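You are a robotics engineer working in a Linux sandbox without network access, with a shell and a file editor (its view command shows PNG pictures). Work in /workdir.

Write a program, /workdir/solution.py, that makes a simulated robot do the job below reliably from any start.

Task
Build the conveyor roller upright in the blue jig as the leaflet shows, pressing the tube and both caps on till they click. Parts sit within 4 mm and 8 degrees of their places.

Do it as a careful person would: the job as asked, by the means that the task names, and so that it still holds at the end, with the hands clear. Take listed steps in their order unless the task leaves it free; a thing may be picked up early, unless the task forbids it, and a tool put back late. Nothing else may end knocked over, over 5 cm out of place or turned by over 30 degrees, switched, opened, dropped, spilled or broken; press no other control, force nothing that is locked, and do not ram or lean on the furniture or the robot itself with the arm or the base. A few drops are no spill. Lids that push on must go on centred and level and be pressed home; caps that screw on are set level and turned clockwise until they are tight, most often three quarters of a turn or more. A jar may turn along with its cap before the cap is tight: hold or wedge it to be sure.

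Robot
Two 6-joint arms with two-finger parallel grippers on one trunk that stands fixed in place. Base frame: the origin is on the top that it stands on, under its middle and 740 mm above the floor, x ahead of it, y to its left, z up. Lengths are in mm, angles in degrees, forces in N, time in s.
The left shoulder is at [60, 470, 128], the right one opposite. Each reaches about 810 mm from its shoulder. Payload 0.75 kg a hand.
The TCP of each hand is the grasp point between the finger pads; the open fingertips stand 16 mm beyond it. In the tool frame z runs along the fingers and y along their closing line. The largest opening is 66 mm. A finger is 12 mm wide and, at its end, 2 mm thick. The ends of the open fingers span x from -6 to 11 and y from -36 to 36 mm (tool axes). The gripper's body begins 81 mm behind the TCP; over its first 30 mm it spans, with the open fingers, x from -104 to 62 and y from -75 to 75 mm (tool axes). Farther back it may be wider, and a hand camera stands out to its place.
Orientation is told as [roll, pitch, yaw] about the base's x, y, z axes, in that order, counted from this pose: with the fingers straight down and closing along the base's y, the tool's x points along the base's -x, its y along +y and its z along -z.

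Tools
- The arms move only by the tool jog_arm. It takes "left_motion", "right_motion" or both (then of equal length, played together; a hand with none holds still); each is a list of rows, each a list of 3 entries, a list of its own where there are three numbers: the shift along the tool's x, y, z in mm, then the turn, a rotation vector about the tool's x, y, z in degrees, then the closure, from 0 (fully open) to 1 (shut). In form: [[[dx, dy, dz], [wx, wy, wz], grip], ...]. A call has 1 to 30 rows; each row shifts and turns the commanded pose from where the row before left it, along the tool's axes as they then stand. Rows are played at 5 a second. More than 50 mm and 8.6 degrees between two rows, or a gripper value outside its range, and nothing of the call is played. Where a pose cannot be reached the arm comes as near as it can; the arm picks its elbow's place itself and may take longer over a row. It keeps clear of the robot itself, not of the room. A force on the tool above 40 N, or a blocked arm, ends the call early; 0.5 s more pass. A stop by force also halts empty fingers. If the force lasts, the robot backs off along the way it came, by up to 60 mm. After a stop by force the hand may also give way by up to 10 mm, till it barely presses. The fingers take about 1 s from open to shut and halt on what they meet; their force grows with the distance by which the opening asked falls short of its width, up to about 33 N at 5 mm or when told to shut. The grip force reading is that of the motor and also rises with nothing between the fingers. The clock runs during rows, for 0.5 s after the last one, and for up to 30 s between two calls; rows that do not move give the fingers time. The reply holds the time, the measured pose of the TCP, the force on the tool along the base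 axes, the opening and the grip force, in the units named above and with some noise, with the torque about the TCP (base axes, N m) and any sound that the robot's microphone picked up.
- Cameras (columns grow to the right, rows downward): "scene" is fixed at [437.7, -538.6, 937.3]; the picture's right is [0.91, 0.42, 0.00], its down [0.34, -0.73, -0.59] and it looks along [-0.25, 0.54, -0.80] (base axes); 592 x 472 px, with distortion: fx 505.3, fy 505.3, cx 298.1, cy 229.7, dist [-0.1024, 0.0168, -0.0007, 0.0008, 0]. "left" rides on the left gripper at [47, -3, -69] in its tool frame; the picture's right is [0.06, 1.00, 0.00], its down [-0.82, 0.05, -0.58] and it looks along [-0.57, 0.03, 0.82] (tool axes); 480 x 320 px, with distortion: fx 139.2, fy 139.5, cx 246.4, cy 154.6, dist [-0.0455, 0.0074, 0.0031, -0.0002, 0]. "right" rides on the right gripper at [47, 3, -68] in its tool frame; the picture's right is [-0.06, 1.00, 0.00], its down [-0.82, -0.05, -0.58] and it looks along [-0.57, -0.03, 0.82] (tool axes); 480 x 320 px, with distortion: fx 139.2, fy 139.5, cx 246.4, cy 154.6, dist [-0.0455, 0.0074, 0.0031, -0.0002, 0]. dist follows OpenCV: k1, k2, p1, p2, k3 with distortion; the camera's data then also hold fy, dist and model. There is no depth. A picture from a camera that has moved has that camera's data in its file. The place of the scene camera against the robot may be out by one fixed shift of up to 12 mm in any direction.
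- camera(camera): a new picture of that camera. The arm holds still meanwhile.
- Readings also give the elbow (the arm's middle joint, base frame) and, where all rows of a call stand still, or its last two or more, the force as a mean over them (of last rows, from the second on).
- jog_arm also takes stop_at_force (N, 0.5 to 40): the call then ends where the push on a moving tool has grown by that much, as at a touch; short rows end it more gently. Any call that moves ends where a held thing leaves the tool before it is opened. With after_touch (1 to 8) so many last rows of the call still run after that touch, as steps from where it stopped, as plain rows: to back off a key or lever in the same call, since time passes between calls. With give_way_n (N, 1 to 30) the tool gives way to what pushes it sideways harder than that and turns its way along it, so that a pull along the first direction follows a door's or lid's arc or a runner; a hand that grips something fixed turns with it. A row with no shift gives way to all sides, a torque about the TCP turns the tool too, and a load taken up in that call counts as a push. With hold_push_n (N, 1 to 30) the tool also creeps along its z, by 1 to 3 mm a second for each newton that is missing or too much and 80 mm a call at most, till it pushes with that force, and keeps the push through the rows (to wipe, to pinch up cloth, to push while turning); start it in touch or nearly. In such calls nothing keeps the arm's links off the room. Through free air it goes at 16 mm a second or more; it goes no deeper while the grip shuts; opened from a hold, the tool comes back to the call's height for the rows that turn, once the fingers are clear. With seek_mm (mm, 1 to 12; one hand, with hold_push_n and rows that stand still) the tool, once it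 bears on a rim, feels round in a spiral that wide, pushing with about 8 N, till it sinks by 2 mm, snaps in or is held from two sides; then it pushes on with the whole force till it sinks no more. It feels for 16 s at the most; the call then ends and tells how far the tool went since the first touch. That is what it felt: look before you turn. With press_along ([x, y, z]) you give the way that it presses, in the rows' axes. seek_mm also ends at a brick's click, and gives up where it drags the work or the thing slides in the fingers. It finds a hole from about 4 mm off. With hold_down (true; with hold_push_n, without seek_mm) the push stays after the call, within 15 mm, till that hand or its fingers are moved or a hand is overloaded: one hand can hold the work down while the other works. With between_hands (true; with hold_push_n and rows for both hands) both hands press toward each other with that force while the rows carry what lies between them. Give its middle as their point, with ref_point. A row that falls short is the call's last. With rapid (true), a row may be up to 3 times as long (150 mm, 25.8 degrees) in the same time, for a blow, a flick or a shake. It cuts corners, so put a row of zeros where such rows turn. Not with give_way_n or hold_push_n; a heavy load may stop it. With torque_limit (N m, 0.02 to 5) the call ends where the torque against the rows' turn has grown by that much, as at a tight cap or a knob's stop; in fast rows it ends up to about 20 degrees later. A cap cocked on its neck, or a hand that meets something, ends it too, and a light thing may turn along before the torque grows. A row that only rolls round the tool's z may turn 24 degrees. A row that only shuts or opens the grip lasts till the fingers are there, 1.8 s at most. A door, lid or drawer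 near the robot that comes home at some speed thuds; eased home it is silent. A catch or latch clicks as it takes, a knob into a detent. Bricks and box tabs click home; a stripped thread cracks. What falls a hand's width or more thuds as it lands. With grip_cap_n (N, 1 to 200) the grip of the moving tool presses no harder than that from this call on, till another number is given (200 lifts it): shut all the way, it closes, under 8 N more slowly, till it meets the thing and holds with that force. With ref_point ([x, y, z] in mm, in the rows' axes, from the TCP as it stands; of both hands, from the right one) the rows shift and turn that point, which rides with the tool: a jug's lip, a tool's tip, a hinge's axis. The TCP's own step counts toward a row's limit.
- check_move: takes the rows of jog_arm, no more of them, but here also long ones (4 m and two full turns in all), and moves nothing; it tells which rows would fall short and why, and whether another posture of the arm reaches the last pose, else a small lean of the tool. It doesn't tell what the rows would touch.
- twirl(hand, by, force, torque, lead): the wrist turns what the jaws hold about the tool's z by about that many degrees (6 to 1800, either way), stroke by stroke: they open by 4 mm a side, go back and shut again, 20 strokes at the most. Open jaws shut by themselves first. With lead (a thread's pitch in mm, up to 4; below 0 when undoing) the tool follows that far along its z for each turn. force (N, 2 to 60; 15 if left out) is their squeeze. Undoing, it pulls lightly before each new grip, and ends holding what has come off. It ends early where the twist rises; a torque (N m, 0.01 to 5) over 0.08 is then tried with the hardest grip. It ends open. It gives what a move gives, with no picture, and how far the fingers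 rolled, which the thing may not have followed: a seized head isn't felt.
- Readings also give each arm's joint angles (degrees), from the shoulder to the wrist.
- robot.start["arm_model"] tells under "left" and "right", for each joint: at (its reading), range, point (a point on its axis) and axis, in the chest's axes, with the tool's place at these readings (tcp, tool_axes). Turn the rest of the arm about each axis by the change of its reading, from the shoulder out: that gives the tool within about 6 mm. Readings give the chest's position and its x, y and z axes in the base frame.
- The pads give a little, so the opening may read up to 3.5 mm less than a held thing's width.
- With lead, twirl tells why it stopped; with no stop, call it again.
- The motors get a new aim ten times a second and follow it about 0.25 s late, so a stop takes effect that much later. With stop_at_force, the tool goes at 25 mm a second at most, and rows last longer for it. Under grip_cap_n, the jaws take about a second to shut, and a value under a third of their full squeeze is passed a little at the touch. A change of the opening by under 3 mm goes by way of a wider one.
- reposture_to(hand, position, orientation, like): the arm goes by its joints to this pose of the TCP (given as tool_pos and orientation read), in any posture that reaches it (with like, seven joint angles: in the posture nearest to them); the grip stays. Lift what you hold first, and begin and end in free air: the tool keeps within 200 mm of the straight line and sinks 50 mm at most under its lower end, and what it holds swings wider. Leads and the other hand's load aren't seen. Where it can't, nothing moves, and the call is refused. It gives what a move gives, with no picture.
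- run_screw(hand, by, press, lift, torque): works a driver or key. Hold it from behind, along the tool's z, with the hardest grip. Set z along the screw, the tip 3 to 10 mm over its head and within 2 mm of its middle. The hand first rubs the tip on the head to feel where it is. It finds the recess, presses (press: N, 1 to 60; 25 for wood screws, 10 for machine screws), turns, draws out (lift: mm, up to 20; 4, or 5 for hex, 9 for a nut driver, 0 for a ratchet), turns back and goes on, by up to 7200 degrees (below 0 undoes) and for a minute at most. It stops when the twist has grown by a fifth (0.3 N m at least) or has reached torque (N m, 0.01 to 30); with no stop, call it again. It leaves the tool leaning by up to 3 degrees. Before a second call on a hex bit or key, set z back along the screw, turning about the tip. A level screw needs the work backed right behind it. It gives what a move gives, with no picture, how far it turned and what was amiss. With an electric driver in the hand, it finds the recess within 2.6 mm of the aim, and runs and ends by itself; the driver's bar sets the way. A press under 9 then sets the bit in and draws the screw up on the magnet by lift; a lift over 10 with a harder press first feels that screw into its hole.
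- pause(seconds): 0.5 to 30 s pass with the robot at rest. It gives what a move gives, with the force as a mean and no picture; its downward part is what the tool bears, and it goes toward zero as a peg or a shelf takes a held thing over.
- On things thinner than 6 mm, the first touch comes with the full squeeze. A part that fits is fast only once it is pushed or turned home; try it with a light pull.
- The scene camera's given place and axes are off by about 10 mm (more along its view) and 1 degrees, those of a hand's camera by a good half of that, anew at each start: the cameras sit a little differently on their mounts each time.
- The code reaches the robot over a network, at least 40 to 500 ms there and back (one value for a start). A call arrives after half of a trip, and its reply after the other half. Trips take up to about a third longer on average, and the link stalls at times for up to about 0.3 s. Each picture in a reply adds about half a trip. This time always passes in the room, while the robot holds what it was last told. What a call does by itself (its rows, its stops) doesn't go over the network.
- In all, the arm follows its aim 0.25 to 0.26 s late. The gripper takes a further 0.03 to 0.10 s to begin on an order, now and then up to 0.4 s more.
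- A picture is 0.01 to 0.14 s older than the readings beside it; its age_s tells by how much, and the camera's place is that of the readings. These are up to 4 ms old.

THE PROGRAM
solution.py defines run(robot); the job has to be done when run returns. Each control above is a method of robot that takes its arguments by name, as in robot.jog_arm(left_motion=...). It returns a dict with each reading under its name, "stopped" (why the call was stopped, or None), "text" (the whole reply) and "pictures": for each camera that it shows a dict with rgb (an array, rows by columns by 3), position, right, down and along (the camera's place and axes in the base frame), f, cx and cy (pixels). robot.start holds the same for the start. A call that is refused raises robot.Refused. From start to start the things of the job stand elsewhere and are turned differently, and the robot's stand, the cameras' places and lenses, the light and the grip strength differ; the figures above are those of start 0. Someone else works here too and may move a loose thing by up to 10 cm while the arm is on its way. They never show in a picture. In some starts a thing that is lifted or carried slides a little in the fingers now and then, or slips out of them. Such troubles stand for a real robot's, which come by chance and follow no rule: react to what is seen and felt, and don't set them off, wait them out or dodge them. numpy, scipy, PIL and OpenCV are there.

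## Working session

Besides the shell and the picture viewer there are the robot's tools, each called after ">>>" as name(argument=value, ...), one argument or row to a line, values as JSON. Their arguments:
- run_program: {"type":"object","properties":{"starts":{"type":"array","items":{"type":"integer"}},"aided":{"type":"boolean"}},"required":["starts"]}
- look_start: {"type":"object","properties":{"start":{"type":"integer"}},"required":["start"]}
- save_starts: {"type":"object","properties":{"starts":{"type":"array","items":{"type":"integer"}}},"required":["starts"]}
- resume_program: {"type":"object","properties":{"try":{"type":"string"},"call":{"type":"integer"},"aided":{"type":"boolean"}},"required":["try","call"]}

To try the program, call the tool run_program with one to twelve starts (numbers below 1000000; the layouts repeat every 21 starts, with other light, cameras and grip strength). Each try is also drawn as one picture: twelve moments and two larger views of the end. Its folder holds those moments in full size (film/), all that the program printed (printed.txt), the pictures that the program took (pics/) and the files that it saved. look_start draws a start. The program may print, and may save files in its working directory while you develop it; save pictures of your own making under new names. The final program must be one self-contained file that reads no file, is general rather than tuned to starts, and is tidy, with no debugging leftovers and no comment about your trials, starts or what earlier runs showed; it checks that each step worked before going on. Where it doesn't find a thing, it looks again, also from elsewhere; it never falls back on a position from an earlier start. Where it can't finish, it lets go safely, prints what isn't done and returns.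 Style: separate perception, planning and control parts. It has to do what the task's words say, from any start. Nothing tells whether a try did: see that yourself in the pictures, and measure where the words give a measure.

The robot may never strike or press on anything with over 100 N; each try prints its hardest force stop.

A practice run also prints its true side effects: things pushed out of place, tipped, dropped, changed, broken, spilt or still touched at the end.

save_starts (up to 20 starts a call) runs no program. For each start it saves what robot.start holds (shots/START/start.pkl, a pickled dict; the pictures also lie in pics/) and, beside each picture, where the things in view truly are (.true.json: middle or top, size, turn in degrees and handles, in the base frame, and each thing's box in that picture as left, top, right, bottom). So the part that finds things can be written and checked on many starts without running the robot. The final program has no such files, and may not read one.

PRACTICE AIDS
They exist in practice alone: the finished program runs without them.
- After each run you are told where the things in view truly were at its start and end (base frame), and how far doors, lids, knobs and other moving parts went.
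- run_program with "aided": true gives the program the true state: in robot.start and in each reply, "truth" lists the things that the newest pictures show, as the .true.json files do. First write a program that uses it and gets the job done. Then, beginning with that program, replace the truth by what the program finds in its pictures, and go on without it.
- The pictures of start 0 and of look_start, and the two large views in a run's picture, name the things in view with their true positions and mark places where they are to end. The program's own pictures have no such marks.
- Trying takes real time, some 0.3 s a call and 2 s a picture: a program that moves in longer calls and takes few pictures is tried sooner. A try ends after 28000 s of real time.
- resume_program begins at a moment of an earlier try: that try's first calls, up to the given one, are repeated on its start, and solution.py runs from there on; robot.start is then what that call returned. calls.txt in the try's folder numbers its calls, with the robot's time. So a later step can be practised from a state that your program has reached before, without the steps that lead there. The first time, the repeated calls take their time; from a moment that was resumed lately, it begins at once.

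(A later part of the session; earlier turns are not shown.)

```bash
cd /workdir/dev; wc -l src/*.py dbg.py; cat mk.sh; cat src/10_geom.py src/20_shapes.py
```

```text
   182 src/10_geom.py
   208 src/20_shapes.py
   194 src/30_vision.py
   159 src/33_track.py
   154 src/35_spot.py
    93 src/37_survey.py
   279 src/40_plan.py
   161 src/50_arm.py
   218 src/60_hand.py
   341 src/70_job.py
    84 dbg.py
  2073 total
#!/bin/sh
cd /workdir/dev; cat src/*.py "$@" > ../solution.py; python -m pyflakes ../solution.py 2>/dev/null; python -c "compile(open('../solution.py').read(),'s','exec')"; wc -l ../solution.py
from collections import namedtuple
from copy import copy
from itertools import islice

import cv2
import numpy as np
from scipy.linalg import block_diag
from scipy.optimize import least_squares
from scipy.spatial.transform import Rotation

# ---------------------------------------------------------------------------------------------
# Geometry (mm and degrees throughout)
# ---------------------------------------------------------------------------------------------

UP = np.array([0.0, 0.0, 1.0])
FINGERS_DOWN = np.diag([-1.0, 1.0, -1.0])


def vec(*values):
    return np.array(values, float)


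def norm(v):
    return float(np.linalg.norm(v))


def unit(v):
    return v / np.linalg.norm(v, axis=-1, keepdims=True)


def turn(rotvec):
    """Rotation matrix of a rotation vector."""
    angle = norm(rotvec)
    if angle < 1e-12:
        return np.eye(3)
    x, y, z = np.asarray(rotvec, float) / angle
    k = np.array([[0, -z, y], [z, 0, -x], [-y, x, 0]])
    angle = np.radians(angle)
    return np.eye(3) + np.sin(angle) * k + (1 - np.cos(angle)) * k @ k


def rotvec(matrix):
    return Rotation.from_matrix(matrix).as_rotvec(degrees=True)


def angle_between(a, b):
    return float(np.degrees(np.arctan2(norm(np.cross(a, b)), np.dot(a, b))))


def swing(a, b):
    """The least rotation that takes direction a to direction b."""
    axis = np.cross(a, b)
    return turn(axis / max(norm(axis), 1e-12) * angle_between(a, b))


def wrap(degrees):
    return (degrees + 180.0) % 360.0 - 180.0


def grid_of(*axes):
    """All the points of a grid about the origin; each axis is given as (half range, step)."""
    values = [np.arange(-int(half / step), int(half / step) + 1) * step for half, step in axes]
    return np.stack(np.meshgrid(*values), -1).reshape(-1, len(axes)).astype(float)


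def level_grid(half_x, half_y, step):
    return grid_of((half_x, step), (half_y, step), (0, 1))


class Pose:
    """A rigid placement: position p and axes R (as columns)."""

    def __init__(self, p=(0, 0, 0), R=None):
        self.p = np.array(p, float)
        self.R = np.eye(3) if R is None else R

    def __matmul__(self, other):
        return Pose(self.p + self.R @ other.p, self.R @ other.R)

    def inverse(self):
        return Pose(-self.R.T @ self.p, self.R.T)

    def apply(self, points):
        return np.asarray(points, float) @ self.R.T + self.p

    def local(self, points):
        return (np.asarray(points, float) - self.p) @ self.R

    def shifted(self, shift):
        return Pose(self.p + shift, self.R)

    def turned(self, by, about):
        R = turn(by)
        return Pose(about + R @ (self.p - about), R @ self.R)

    def toward(self, other, share):
        return Pose(self.p + share * (other.p - self.p), self.R @ turn(share * rotvec(self.R.T @ other.R)))

    @property
    def axis(self):
        return self.R[..., 2]


def swivel(yaw, pitch):
    """Rotation about y by `pitch`, then about z by `yaw`; takes arrays too."""
    yaw, pitch = np.radians(np.broadcast_arrays(yaw, pitch))
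    cy, sy, cp, sp = np.cos(yaw), np.sin(yaw), np.cos(pitch), np.sin(pitch)
    return np.stack([cy * cp, -sy, cy * sp, sy * cp, cy, sy * sp, -sp, 0 * sp, cp], -1).reshape(yaw.shape + (3, 3))


def azimuth(v):
    return np.degrees(np.arctan2(v[..., 1], v[..., 0]))


def hand_axes(yaw, lean):
    """Tool axes: fingers down, their tips swung by `lean` away from the camera's side, then turned by `yaw`."""
    return swivel(yaw, -np.asarray(lean)) @ FINGERS_DOWN


def pose_of(stance):
    """The tool pose(s) of stance(s): x, y, z, yaw and lean of a hand that closes along a level line."""
    return Pose(stance[..., :3], hand_axes(stance[..., 3], stance[..., 4]))


def stance_of(pose):
    yaw = azimuth(pose.R[:, 1]) - 90
    return np.r_[pose.p, yaw, np.degrees(np.arctan2(pose.axis @ swivel(yaw, 0)[:, 0], -pose.axis[2]))]


class Kinematics:
    """Closed-form model of one arm, elbow up and wrist not flipped; takes arrays of poses too."""

    LOW = vec(-170, -100, 20, -170, 8, -170)
    HIGH = vec(170, 68, 174, 170, 124, 170)
    WORTH = vec(1, 1, 0.4, 1, 1, 1)      # the last degrees of a straightening elbow give little reach

    def __init__(self, model, chest):
        points = np.array(model["point"], float)
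        self.shoulder = points[1] + chest
        self.upper = norm(points[3] - points[1])
        self.fore = norm(points[5] - points[3])
        self.hand = norm(np.array(model["tcp"]) - points[5])
        self.crank = model["at"][3] - angle_between(points[3] - points[1], points[5] - points[3])

    def links(self, q):
        """Elbow, wrist and tool pose at joint angles q."""
        q = np.moveaxis(q, -1, 0)
        elbow = self.shoulder + swivel(q[0], q[1] + self.crank)[..., 2] * self.upper
        forearm = swivel(q[0], q[1] + q[2])
        wrist = elbow + forearm[..., 2] * self.fore
        R = forearm @ swivel(q[3], q[4]) @ swivel(q[5], 0)
        return elbow, wrist, Pose(wrist + R[..., 2] * self.hand, R)

    def forward(self, q):
        return self.links(q)[2]

    def joints(self, pose):
        d = pose.p - pose.axis * self.hand - self.shoulder
        cosine = ((d * d).sum(-1) - self.upper ** 2 - self.fore ** 2) / (2 * self.upper * self.fore)
        bend = np.arccos(np.clip(cosine, -1, 1))
        raised = np.arctan2(np.hypot(d[..., 0], d[..., 1]), d[..., 2]) - np.arctan2(
            self.fore * np.sin(bend), self.upper + self.fore * np.cos(bend))
        raised, bend = np.degrees([raised, bend])
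        m = np.swapaxes(swivel(azimuth(d), raised + bend), -1, -2) @ pose.R
        wrist = np.degrees([np.arctan2(m[..., 1, 2], m[..., 0, 2]), np.arccos(np.clip(m[..., 2, 2], -1, 1)),
                            np.arctan2(m[..., 2, 1], -m[..., 2, 0])])
        return np.stack([azimuth(d), raised - self.crank, bend + self.crank, *wrist], -1)

    def margin(self, q):
        """Degrees left to the nearest joint limit; negative where a pose is out of reach."""
        return np.minimum((q - self.LOW) * self.WORTH, self.HIGH - q).min(-1)

    def polar(self, stance):
        """A stance as distance and bearing from the shoulder, height, yaw against that bearing, and lean."""
        d = stance[..., :2] - self.shoulder[:2]
        return np.stack([np.linalg.norm(d, axis=-1), azimuth(d), stance[..., 2],
                         wrap(stance[..., 3] - azimuth(d)), stance[..., 4]], -1)

    def stance(self, polar):
        radius, bearing, z, yaw, lean = np.moveaxis(polar, -1, 0)
        return np.stack([self.shoulder[0] + radius * np.cos(np.radians(bearing)),
                         self.shoulder[1] + radius * np.sin(np.radians(bearing)), z, bearing + yaw, lean], -1)


# ---------------------------------------------------------------------------------------------
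# Shapes of the things, each in a frame of its own with z up from its foot
# ---------------------------------------------------------------------------------------------

SEEN, BENCH, OTHER, BLUE, YELLOW, RED, WHITE, PAPER, GREY, BLACK, DARK = range(11)      # classes of colour


def circle(radius, z, count):
    """Points and tangents."""
    a = np.linspace(0, 2 * np.pi, count, endpoint=False)
    return (np.c_[radius * np.cos(a), radius * np.sin(a), np.full(count, float(z))],
            np.c_[-np.sin(a), np.cos(a), 0 * a])


def line(a, b, count):
    """Points and tangents."""
    a, b = np.asarray(a, float), np.asarray(b, float)
    return a + (b - a) * ((np.arange(count) + 0.5) / count)[:, None], np.tile(unit(b - a), (count, 1))


def joined(pieces):
    return [np.concatenate(column) for column in zip(*pieces)]


def span_inside(points, eye, normals, offsets):
    """The stretch of each sight line (0 at the point, 1 at the eye) where normals . x <= offsets."""
    excess = points @ normals.T - offsets
    slope = (eye - points) @ normals.T
    t = -excess / np.where(abs(slope) < 1e-9, 1e-9, slope)
    return np.where(slope < 0, t, 0).max(1).clip(min=0), np.where(slope >= 0, t, 1).min(1).clip(max=1)


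class Shape:
    """A stack of cylinders (radius, foot, top), on an optional plate (half width, half depth, top).

    `top` and `foot` list the rings (radius, colour inside it) that show on its two ends.
    `gate` is the height at which a part that goes on or into it is met, if that isn't its top.
    """

    def __init__(self, cylinders, colour, top=(), foot=(), plate=None, gate=None):
        self.cylinders, self.colour, self.plate = cylinders, colour, plate
        self.height = max(c[2] for c in cylinders)
        self.gate = gate or self.height
        self.radius = max(c[0] for c in cylinders)
        self.ends = ((self.height, 1, top), (0, -1, foot))
        self.skin = joined(self.patches())
        self.hull = np.vstack([circle(r, z, 12)[0] for r, *levels in cylinders for z in levels]
                              + ([self.corners(0), self.corners(plate[2])] if plate else []))

    def corners(self, z):
        w, d = self.plate[:2]
        return vec([w, d, z], [-w, d, z], [-w, -d, z], [w, -d, z])

    def patches(self):
        """Sample points of the surface, with their normals (as long as their area) and colours."""
        for r, foot, top in self.cylinders:
            levels = int(1 + (top - foot) / 25)
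            for z in foot + (np.arange(levels) + 0.5) * (top - foot) / levels:
                points = circle(r, z, 8)[0]
                yield points, points * vec(1, 1, 0) * np.pi / 4 * (top - foot) / levels, np.full(8, self.colour)
        for end, way, rings in self.ends[:1 if self.plate else 2]:
            radii = sorted({0} | {c[0] for c in self.cylinders} | {ring[0] for ring in rings})
            for inner, outer in zip(radii, radii[1:]):
                z = way * max(way * z for r, *levels in self.cylinders if r >= outer for z in levels)
                colour = next((colour for r, colour in rings if r >= outer), self.colour)
                normal = way * UP * np.pi * (outer ** 2 - inner ** 2) / 6
                yield circle((inner + 2 * outer) / 3, z, 6)[0], np.tile(normal, (6, 1)), np.full(6, colour)
        if self.plate:
            corners = self.corners(self.plate[2]) * vec(0.8, 0.8, 1)
            points = np.vstack([line(a, b, 4)[0] for a, b in zip(corners, np.roll(corners, 1, 0))])
            area = 4 * self.plate[0] * self.plate[1] - np.pi * self.radius ** 2
            yield points, np.tile(UP * area / 16, (16, 1)), np.full(16, self.colour)

    def outline(self, eye):
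        """Points and tangents of the edges that may show from the eye."""
        radii = [c[0] for c in self.cylinders]
        pieces = [circle(r, z, int(16 + 1.2 * r)) for z, way, rings in self.ends for r, _ in rings
                  if way * (eye[2] - z) > 0 and r not in radii]
        for r, foot, top in self.cylinders:
            for z, way in ((top, 1), (foot, -1)):
                points, tangents = circle(r, z, int(16 + 1.2 * r))
                shows = (points[:, :2] @ eye[:2] > r * r) | (way * (eye[2] - z) > 0)
                pieces.append((points[shows], tangents[shows]))
            reach = np.hypot(eye[0], eye[1])
            if reach > 1.05 * r and top - foot > 6:
                count = int(2 + (top - foot) / 3 * np.sqrt(reach ** 2 - r ** 2) / norm(eye - (top + foot) / 2 * UP))
                for side in (-1, 1):
                    a = np.arctan2(eye[1], eye[0]) + side * np.arccos(r / reach)
                    x, y = r * np.cos(a), r * np.sin(a)
                    pieces.append(line([x, y, foot], [x, y, top], count))
        if self.plate:
            corners = self.corners(0)
            for a, b in zip(corners, np.roll(corners, 1, 0)):
                middle = (a + b) / 2
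                z = 0 if (eye - middle) @ middle > 0 else self.plate[2]
                pieces.append(line(a + z * UP, b + z * UP, int(4 + norm(a - b) / 7)))
        return joined(pieces)

    def hides(self, points, eye, grow=-0.15):
        """Which of the points this shape, grown by that much, hides from the eye."""
        hidden = np.zeros(len(points), bool)
        way = (eye - points)[:, :2]
        for r, foot, top in self.cylinders:
            t0, t1 = span_inside(points, eye, vec([0, 0, 1], [0, 0, -1]), vec(top, -foot) + grow)
            t = np.clip(-(points[:, :2] * way).sum(1) / ((way * way).sum(1) + 1e-9), t0, t1)
            hidden |= (t0 < t1) & (np.linalg.norm(points[:, :2] + t[:, None] * way, axis=1) < r + grow)
        if self.plate:
            t0, t1 = span_inside(points, eye, np.r_[np.eye(3), -np.eye(3)], np.r_[self.plate, self.plate[:2], 0] + grow)
            hidden |= t0 < t1
        return hidden

    def distance(self, points):
        """How far the points lie outside the shape (negative inside)."""
        aside, z = np.hypot(points[..., 0], points[..., 1]), points[..., 2]
        gaps = [np.stack([aside - r, abs(z - (foot + top) / 2) - (top - foot) / 2], -1) for r, foot, top in self.cylinders]
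        gaps = [outside(gap) for gap in gaps]
        if self.plate:
            gaps.append(outside(abs(points) - self.plate))
        return np.min(gaps, 0)


def outside(gaps):
    """Signed distance from a box, given the gaps along its axes."""
    return np.linalg.norm(gaps.clip(min=0), axis=-1) + gaps.max(-1).clip(max=0)


class Leaflet:
    """The leaflet on its stand: a face that leans back along y."""

    HALF_WIDTH, FOOT, TOP, BACK = 210.0, vec(0, -96, 0), vec(0, 50, 264), 96.0
    NORMAL = np.cross(vec(1, 0, 0), unit(TOP - FOOT))

    def on_face(self, across, upward):
        """Points of the face's plane; the face spans -1 to 1 across and 0 to 1 upward."""
        across, upward = (a.ravel()[:, None] for a in np.meshgrid(across, upward))
        return self.FOOT + upward * (self.TOP - self.FOOT) + across * vec(self.HALF_WIDTH, 0, 0)

    def outline(self, eye):
        corners = self.on_face([-1, 1], [0, 1])[[0, 1, 3, 2]]
        return joined([line(a, b, 24) for a, b in zip(corners, np.roll(corners, 1, 0))])

    def hides(self, points, eye, grow=-0.15):
        normals = np.vstack([self.NORMAL, -self.NORMAL, np.eye(3)[[0, 2]], -np.eye(3)[[0, 2]]])
        plane = self.NORMAL @ self.FOOT
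        t0, t1 = span_inside(points, eye, normals, vec(plane, 4 - plane, self.HALF_WIDTH, self.TOP[2], self.HALF_WIDTH, 0) + grow)
        return t0 < t1

    def distance(self, points):
        across = np.maximum.reduce([(points - self.FOOT) @ self.NORMAL, points[..., 2] - self.TOP[2],
                                    points[..., 1] - self.BACK, self.FOOT[1] - points[..., 1]])
        return outside(np.stack([across, abs(points[..., 0]) - self.HALF_WIDTH], -1))


class Fingers:
    """The two finger ends at a given opening, in the tool frame."""

    def __init__(self, opening):
        self.half = opening / 2

    def outline(self, eye):
        near, far = vec(9.06, self.half + 0.58, 16.23), vec(-0.75, self.half + 0.09, 15.15)
        corners = [near + 30 * vec(0.196, 0.453, -1), near, far, far + 50 * vec(-0.36, 0.098, -1)]
        pieces = []
        for mirror in (vec(1, 1, 1), vec(1, -1, 1)):
            for a, b, count in zip(corners, corners[1:], (14, 5, 14)):
                a, b = (a + 0.07 * (b - a)) * mirror, (b - 0.07 * (b - a)) * mirror
                pieces.append(line(a, b, count))
        return joined(pieces)

    def hides(self, points, eye, grow=-5.0):
        hidden = np.zeros(len(points), bool)
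        for s in (-1, 1):
            normals = vec([0, 0, 1], [0, 0, -1], [0, -s, -0.098], [0, s, 0.55], [-1, 0, 0.36], [1, 0, 0.2])
            offsets = vec(16, 70, -self.half - 1.6, self.half + 10.3, 6.2, 12.3) + grow
            t0, t1 = span_inside(points, eye, normals, offsets)
            hidden |= t0 < t1
        return hidden


LEAFLET = Leaflet()
JIG = Shape([(20, 12, 42)], BLUE, top=[(8.2, OTHER), (20, OTHER)], plate=(55, 55, 12))
HOLDER = Shape([(11.7, 5, 32)], WHITE, plate=(20, 30, 5))
SPINDLE = Shape([(3.5, 0, 2.5), (6, 2.5, 192.5), (3.5, 192.5, 195)], OTHER)
PULLEY = Shape([(22.8, 0, 28), (25, 28, 32), (21.6, 32, 44), (19.6, 44, 46)], DARK,
               top=[(6.8, DARK), (19.6, GREY)], foot=[(6.8, DARK), (22.8, GREY)])
TUBE = Shape([(25, 0, 100)], DARK, top=[(21.9, BLACK)], foot=[(21.9, BLACK)])
BEARING_CAP = Shape([(21.3, 0, 12), (25, 12, 17), (18, 17, 27.7)], YELLOW, gate=47.0,      # the spindle's end, centred
                    top=[(6.3, OTHER), (8.6, OTHER), (11.7, OTHER), (13.6, OTHER)], foot=[(6.3, OTHER)])
SPINDLE_CAP = Shape([(10.2, 0, 20)], RED, foot=[(6.2, OTHER)])

MAX_OPENING = 66.0
PADS = vec(3, 0, 9)      # the point between the pads, in the tool frame, that is set on a part's axis
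SPINDLE_TOP = 207.0      # above the bench, once it stands in the jig
OVER_STACK = SPINDLE_TOP + 36      # height of a hand whose fingertips are clear of the stack
HOLDER_FLOOR = 6.0       # where the spindle's foot is in its holder

# A part is gripped with the fingertips `tips` above its foot, where it is `width` across. On its way down it has
# to find the `gates` of some shapes, the first of them `entry` above the bench; its foot is home at the height `seat`.
Part = namedtuple("Part", "name shape tips width gates entry seat clicks reversible")
PARTS = (
    Part("spindle", SPINDLE, 134.0, 12.0, (JIG,), 42.0, 12.0, False, True),
    Part("pulley", PULLEY, 34.0, 43.2, (SPINDLE,), SPINDLE_TOP, 42.0, False, False),
    Part("tube", TUBE, 73.0, 50.0, (SPINDLE, PULLEY), SPINDLE_TOP, 74.0, True, True),
    Part("yellow cap", BEARING_CAP, 19.5, 36.0, (SPINDLE, TUBE), SPINDLE_TOP, 160.0, True, False),
    Part("red cap", SPINDLE_CAP, 7.0, 20.5, (BEARING_CAP,), SPINDLE_TOP, 191.0, True, False),
)
```

```bash
cd /workdir/dev; cat src/50_arm.py
```

```text
# ---------------------------------------------------------------------------------------------
# Control: moving an arm with soft, sticky joints
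# ---------------------------------------------------------------------------------------------

class Mishap(Exception):
    """A step didn't work out."""


class Link:
    """Calls the robot, and counts the latches that are heard to snap shut and to pop open."""

    def __init__(self, robot):
        self.robot, self.start = robot, robot.start
        self.snaps = self.pops = 0

    def call(self, tool, **arguments):
        try:
            reply = getattr(self.robot, tool)(**arguments)
        except self.robot.Refused as refusal:
            raise Mishap(f"the robot refused: {refusal}") from None
        heard = str(reply.get("heard"))
        self.snaps += heard.count("snap") + heard.count("click")
        self.pops += heard.count("pop")
        return reply

    def picture(self, camera):
        return self.call("camera", camera=camera)["pictures"][camera]


class Friction:
    """Belief about each joint's dead band: its middle (reading minus command) and its half width.

    Outside the band a joint follows its command; inside, it only creeps toward the middle.
    """

    USUAL = vec(0.2, 1.0, 0.6, 0.2, 0.35, 0.3)
    CREEP = vec(0.16, 0.06, 0.14, 0.22, 0.2, 0.2)      # share of the way per second
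    WANDER = vec(1.0, 3.0, 2.0, 1.0, 1.5, 1.0)         # how much a change of posture shifts the middle
    STILL = vec(0.02, 0.05, 0.05, 0.05, 0.05, 0.1)     # errors that are let be

    def __init__(self):
        self.middles = np.arange(-4, 4.01, 0.04)[None, None, :]
        scales = np.exp(np.linspace(-0.8, 0.8, 11))
        self.widths = self.USUAL[:, None, None] * scales[None, :, None]
        self.width_prior = np.exp(-0.5 * (np.log(scales) / 0.3) ** 2)[None, :, None]
        self.reset(0.3)

    def reset(self, spread):
        self.belief = np.tile(self.width_prior * np.exp(-0.5 * (self.middles / spread) ** 2), (6, 1, 1))
        self.belief /= self.belief.sum((1, 2), keepdims=True)

    def response(self, pull, seconds):
        held = np.clip(pull, -self.widths, self.widths)
        return pull - held * np.exp(-self.CREEP * seconds)[:, None, None]

    def learn(self, before, old_command, waited, command, after, travelled):
        """Takes in that the joints went from `before` to `after`, the tool having come `travelled` mm."""
        fresh = 1 - np.exp(-travelled / 400 - 0.01)
        for j in range(6):
            blurred = cv2.GaussianBlur(self.belief[j], (0, 1), (0.03 + 0.0008 * travelled * self.WANDER[j]) / 0.04, sigmaY=0.01)
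            self.belief[j] = (1 - fresh) * blurred + fresh * blurred.sum(0) * self.width_prior[0] / self.width_prior.sum()
        q = before[:, None, None]
        if travelled < 15:
            q = q + self.response(old_command[:, None, None] + self.middles - q, waited)
        q = q + self.response(command[:, None, None] + self.middles - q, 1.0)
        self.belief = self.belief / (1 + ((q - after[:, None, None]) / (0.16 if travelled < 15 else 0.3)) ** 2) ** 3 + 1e-12
        self.belief /= self.belief.sum((1, 2), keepdims=True)

    @property
    def middle(self):
        return (self.belief * self.middles).sum((1, 2))

    def command(self, goal, now, boldness):
        """Joint command that should bring the joints from `now` to `goal`."""
        width, way = (self.belief * self.widths).sum((1, 2)), goal - now
        lead = np.minimum(np.maximum(abs(way) - self.STILL, 0) * (1 / self.CREEP - 1), width * (1 - self.CREEP))
        return goal + np.sign(way) * lead * boldness - self.middle


class Arm:
    """Moves one arm to poses as its joints read them."""

    BEARING = 12.0      # N of upward force; friction alone reads less

    def __init__(self, link, side):
        self.link, self.side = link, side
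        self.reply = link.start
        self.kin = Kinematics(self.reply["arm_model"][side], vec(0, 0, self.reply["chest position"][2]))
        self.friction = Friction()
        self.sent = self.pose                # the pose last commanded
        self.closure = 0.0

    @property
    def pose(self):
        angles = self.reply[self.side + "_orientation"]
        return Pose(self.reply[self.side + "_tool_pos"],
                    Rotation.from_euler("xyz", angles, degrees=True).as_matrix() @ FINGERS_DOWN)

    @property
    def opening(self):
        return float(self.reply[self.side + "_gripper_width"])

    @property
    def push(self):
        """How hard the tool seems to press down."""
        return float(self.reply[self.side + "_contact_force"][2])

    def call(self, tool, **arguments):
        self.reply = self.link.call(tool, **arguments)
        return self.reply

    def play(self, poses, rest=0, **options):
        """Commands the poses, one a row. Returns why the arm stopped early, or None."""
        rows, last = [], self.sent
        for pose in poses:
            step = last.inverse() @ pose
            count = 1 + int(max(norm(step.p) / 48, norm(rotvec(step.R)) / 8.4))
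            step = Pose().toward(step, 1 / count)
            rows += [[step.p.tolist(), rotvec(step.R).tolist(), self.closure]] * count
            for _ in range(count):
                last = last @ step
        rows += [[[0, 0, 0], [0, 0, 0], self.closure]] * rest
        for first in range(0, len(rows), 30):
            stopped = self.call("jog_arm", **{self.side + "_motion": rows[first:first + 30]}, **options)["stopped"]
            if stopped:
                self.anchor()
                return stopped
        self.sent = last
        return None

    def anchor(self):
        """Sets the command to where the arm is, for the robot may have shifted it by itself."""
        self.sent = self.pose
        try:
            self.call("reposture_to", hand=self.side, position=self.reply[self.side + "_tool_pos"],
                      orientation=self.reply[self.side + "_orientation"], like=self.reply[self.side + "_joint angles"])
        except Mishap:
            self.friction.reset(1.0)

    def move(self, goals, speed=25.0, learn=True, boldness=1.0):
        """Goes through the poses in straight lines, at `speed` mm a row."""
        last, poses, travelled = self.pose, [], 0.0
        began, old_command = self.reply["time"], self.kin.joints(self.sent)
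        before = q = self.kin.joints(last)
        for goal in goals:
            length = max(norm(goal.p - last.p), norm(rotvec(last.R.T @ goal.R)) * speed / 6.0, 1e-6)
            count = int(np.ceil(length / speed))
            for i in range(count):
                before, q = q, self.kin.joints(last.toward(goal, (i + 1) / count))
                poses.append(self.kin.forward(self.friction.command(q, before, boldness)))
            last, travelled = goal, travelled + length
        stopped = self.play(poses)
        if learn and not stopped and self.push < self.BEARING:
            waited = max(self.reply["time"] - began - 0.2 * len(poses) - 0.9, 0)
            self.friction.learn(before, old_command, waited, self.kin.joints(self.sent), self.kin.joints(self.pose), travelled)
        return stopped

    def grip(self, opening):
        self.closure = float(np.clip(1 - opening / MAX_OPENING, 0, 1))
        return self.play([], rest=2)
```

```bash
cd /workdir/dev; cat src/60_hand.py
```

```text
# ---------------------------------------------------------------------------------------------
# Control: what one hand can do
# ---------------------------------------------------------------------------------------------

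class Hand:
    """An arm with its camera. Its poses are true ones: the readings with the skew taken out."""

    HELD_UP = 4.5       # mm behind its command, at which a sinking hand bears on something
    PRESSING = 25.0     # N, at which the fingers begin to slide on a part

    def __init__(self, link, side):
        self.link, self.arm = link, Arm(link, side)
        self.eye = Eye(link.start["pictures"][side], self.arm.pose)
        self.load = None
        self.snaps = 0               # that had been heard when the load was gripped

    @property
    def pose(self):
        return self.arm.pose @ self.eye.skew

    @property
    def foot(self):
        return self.pose.apply(self.load.pose.p)

    @property
    def bulk(self):
        return self.load.points if self.load else None

    @property
    def clicked(self):
        return self.link.snaps > self.snaps

    def look(self):
        return self.eye.view(self.link.picture(self.arm.side), self.arm.opening)

    def watch(self, target, key=None):
        """Measures the load and the target anew; with a `key` shape, that has to show well."""
        view = self.look()
        # Right over a hole, the hole's edge would be taken for the spindle's foot.
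        if self.load and (key or self.load.part.shape is not SPINDLE) and not self.load.update(view):
            self.check(self.arm.play([], rest=2))
            if key:
                raise Mishap(f"the {self.load.part.name} doesn't show in the fingers")
        if not target.update(view, self.load, key) and key:
            raise Mishap("the camera doesn't show what was expected")
        return view

    def check(self, stopped):
        if self.load and (stopped or self.arm.opening < self.load.part.width - 5):
            self.arm.play([], rest=5)
            if self.arm.opening < 4:
                name, self.load = self.load.part.name, None
                raise Mishap(f"the {name} left the fingers")
        if stopped:
            raise Mishap(f"the arm stopped: {stopped}")

    def go(self, *poses, **options):
        self.check(self.arm.move([pose @ self.eye.skew.inverse() for pose in poses], **options))

    def follow(self, legs):
        for leg in legs:
            stride = max(1, int(22 / (np.linalg.norm(np.diff(leg, axis=0) * vec(1, 1, 1, 4, 4), axis=1).max() + 1e-6)))
            self.go(*(pose_of(stance) for stance in leg[:0:-stride][::-1]))

    def settle(self, goal, aside, upward=4.0):
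        """Brings the load's foot, or else the pads, that near to where they are with the hand at the goal."""
        point = self.load.pose.p if self.load else PADS
        for boldness in 0.85 ** np.arange(6):
            miss = self.pose.apply(point) - goal.apply(point)
            near = norm(miss[:2]) < aside and abs(miss[2]) < upward and norm(rotvec(self.pose.R.T @ goal.R)) < 1.5
            if near or self.arm.push > self.arm.BEARING:
                return
            self.go(goal, speed=12.0, boldness=boldness)

    def relax(self):
        """Takes the strain off the joints, so that they neither creep nor press."""
        self.go(self.pose, learn=False)

    def rise(self, by, step=20.0):
        self.go(self.pose.shifted(by * UP), speed=step, learn=False)

    def lower(self, goal, step, learn=True):
        """Sinks straight to the goal, a step at a time. Returns False where something holds the hand up."""
        height = self.pose.p[2] - goal.p[2]
        for left in np.linspace(height, 0, max(int(np.ceil(height / step)), 1) + 1)[1:]:
            before = self.pose.p[2]
            self.go(goal.shifted(left * UP), learn=learn)
            behind, sunk = self.pose.p[2] - goal.p[2] - left, before - self.pose.p[2]
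            if behind > self.HELD_UP / (2 if self.arm.push > self.arm.BEARING else 1) and sunk < 0.6 * step:
                return False
        return True

    def open(self, opening):
        self.load = None
        self.check(self.arm.grip(opening))

    def grasp(self, part, target, yaw, lean):
        """Closes in on the part, one of the target's bodies, from above, looking again on the way, and grips it."""
        def grip():
            pose = target.pose_of(part.shape)
            return pose_of(gripping(part, pose, yaw_for(pose, yaw), lean))

        clear = clear_rise(part, target.pose_of(part.shape)) * UP
        self.go(grip().shifted(clear), speed=12.0)
        self.watch(target, target.last_shape)
        self.settle(grip().shifted(clear), 2.5)
        if not self.lower(grip(), 10.0):
            raise Mishap(f"the fingers can't get down to the {part.name}")
        self.watch(target, target.last_shape)
        for _ in range(3):
            self.settle(grip(), 1.2, 1.2)
            self.relax()
            if self.pose.p[2] > grip().p[2] - 1.5:
                break
        pose, self.snaps = self.pose.inverse() @ target.pose_of(part.shape), self.link.snaps
        self.check(self.arm.grip(0))
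        if abs(self.arm.opening + 0.8 - part.width) > 4.5:
            raise Mishap(f"the fingers missed the {part.name}")
        self.load = Load(part, pose.shifted(vec(0, -pose.apply(pose.local(PADS)[2] * UP)[1], 0)))

    def lift(self):
        """Lifts the load off the bench. The spindle is eased out of its holder, and goes high as it may have slid."""
        start = self.pose
        for height in (5, 10, 15, 20, 25, 30, 45, 95) if self.load.part.shape is SPINDLE else (8, 45):
            self.go(start.shifted(height * UP), speed=10.0)
        self.load.update(self.look())

    def holding(self, foot, yaw):
        """The pose in which the hand holds its load upright with its foot at that point."""
        R = hand_axes(yaw, self.load.slant)
        R = swing(R @ self.load.pose.axis, UP) @ R
        return Pose(foot - R @ self.load.pose.p, R)

    def peep(self, stack, yaw):
        """Looks past the load at the first gate, from close by."""
        part = self.load.part
        foot = stack.gate_of(part.gates[0]) + 20 * UP + peep_shift(part, yaw, self.load.slant)
        self.go(self.holding(foot, yaw), speed=12.0)
        self.watch(stack, part.gates[0])

    def depth_in(self, stack, gate):
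        """How far past the gate the load is taken before it is pushed home."""
        return min(14.0, stack.gate_of(gate)[2] - stack.base.p[2] - self.load.part.seat - 5)

    def is_through(self, stack, gate):
        way = stack.gate_of(gate) - self.foot
        return self.clicked or (way[2] > self.depth_in(stack, gate) - 3 and norm(way[:2]) < 12)

    def enter(self, stack, gate, yaw):
        """Sets the load over the gate by eye, and takes it down till it is in or is held up."""
        def over(height):
            return self.holding(stack.gate_of(gate) + height * UP, yaw)

        if gate is self.load.part.gates[0]:
            self.go(over(18), speed=10.0)
        elif not self.lower(over(13), 10.0):
            return
        self.watch(stack)
        if self.lower(over(6), 4.5):
            self.settle(over(5), 1.1)
            self.lower(over(-self.depth_in(stack, gate)), 3.5, learn=False)

    def feel_in(self):
        """Lets the load, which bears on a rim, feel for the way in."""
        self.relax()
        if not self.arm.play([], rest=3, hold_push_n=10, seek_mm=5, press_along=(-self.arm.sent.R[2]).tolist()):
            self.arm.anchor()
        self.check(None)

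    def thread(self, stack, yaw):
        """Takes the load down through the gates that are still ahead of it."""
        part = self.load.part
        for gate in part.gates:
            for attempt in range(3):
                if self.is_through(stack, gate):
                    break
                if attempt:
                    self.rise(stack.gate_of(gate)[2] + 20 - self.foot[2], 10.0)
                    if gate is part.gates[0]:
                        self.peep(stack, yaw)
                self.enter(stack, gate, yaw)
                if part.shape is not SPINDLE and not self.is_through(stack, gate):      # the spindle would only swivel
                    self.feel_in()
            if not self.is_through(stack, gate):
                raise Mishap(f"the {part.name} doesn't go on")

    def push_home(self, stack):
        """Takes the load down the stack to its seat, and presses it till it clicks if it is to.

        A harder or sideways push can pry an earlier latch open, so the push grows slowly and is kept in line.
        """
        part, start = self.load.part, self.pose
        depth = self.foot[2] - stack.base.p[2] - lowest_foot(part, self.load.slant)
        if depth > 10:
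            self.lower(start.shifted((7 - depth) * UP), 10.0, learn=False)
        for _ in range(0 if part.shape is PULLEY else 30):
            way = start.p - self.pose.p
            if self.clicked or way[2] > depth + 7 or self.arm.push > (self.PRESSING if part.clicks else self.arm.BEARING):
                return
            self.check(self.arm.play([self.arm.sent.shifted(vec(*0.6 * way[:2].clip(-2, 2), -1.5))]))

    def let_go(self, height):
        """Opens, and goes straight up till the hand is at that height."""
        opening = wide_for(self.load.part)
        self.relax()
        self.open(opening)
        self.rise(max(height - self.pose.p[2], 10), 15.0)
        self.arm.anchor()

    def set_down(self):
        """Lowers the load till the bench bears it, and lets go. Returns its pose."""
        self.lower(self.pose.shifted((12 - self.pose.apply(self.bulk)[:, 2].min()) * UP), 10.0)
        self.lower(self.pose.shifted(-24 * UP), 3.5, learn=False)
        part, pose = self.load.part, self.pose @ self.load.pose
        self.let_go(self.pose.p[2] + hover_rise(part, pose))
        return pose.shifted(-pose.apply(part.shape.hull)[:, 2].min() * UP)
```

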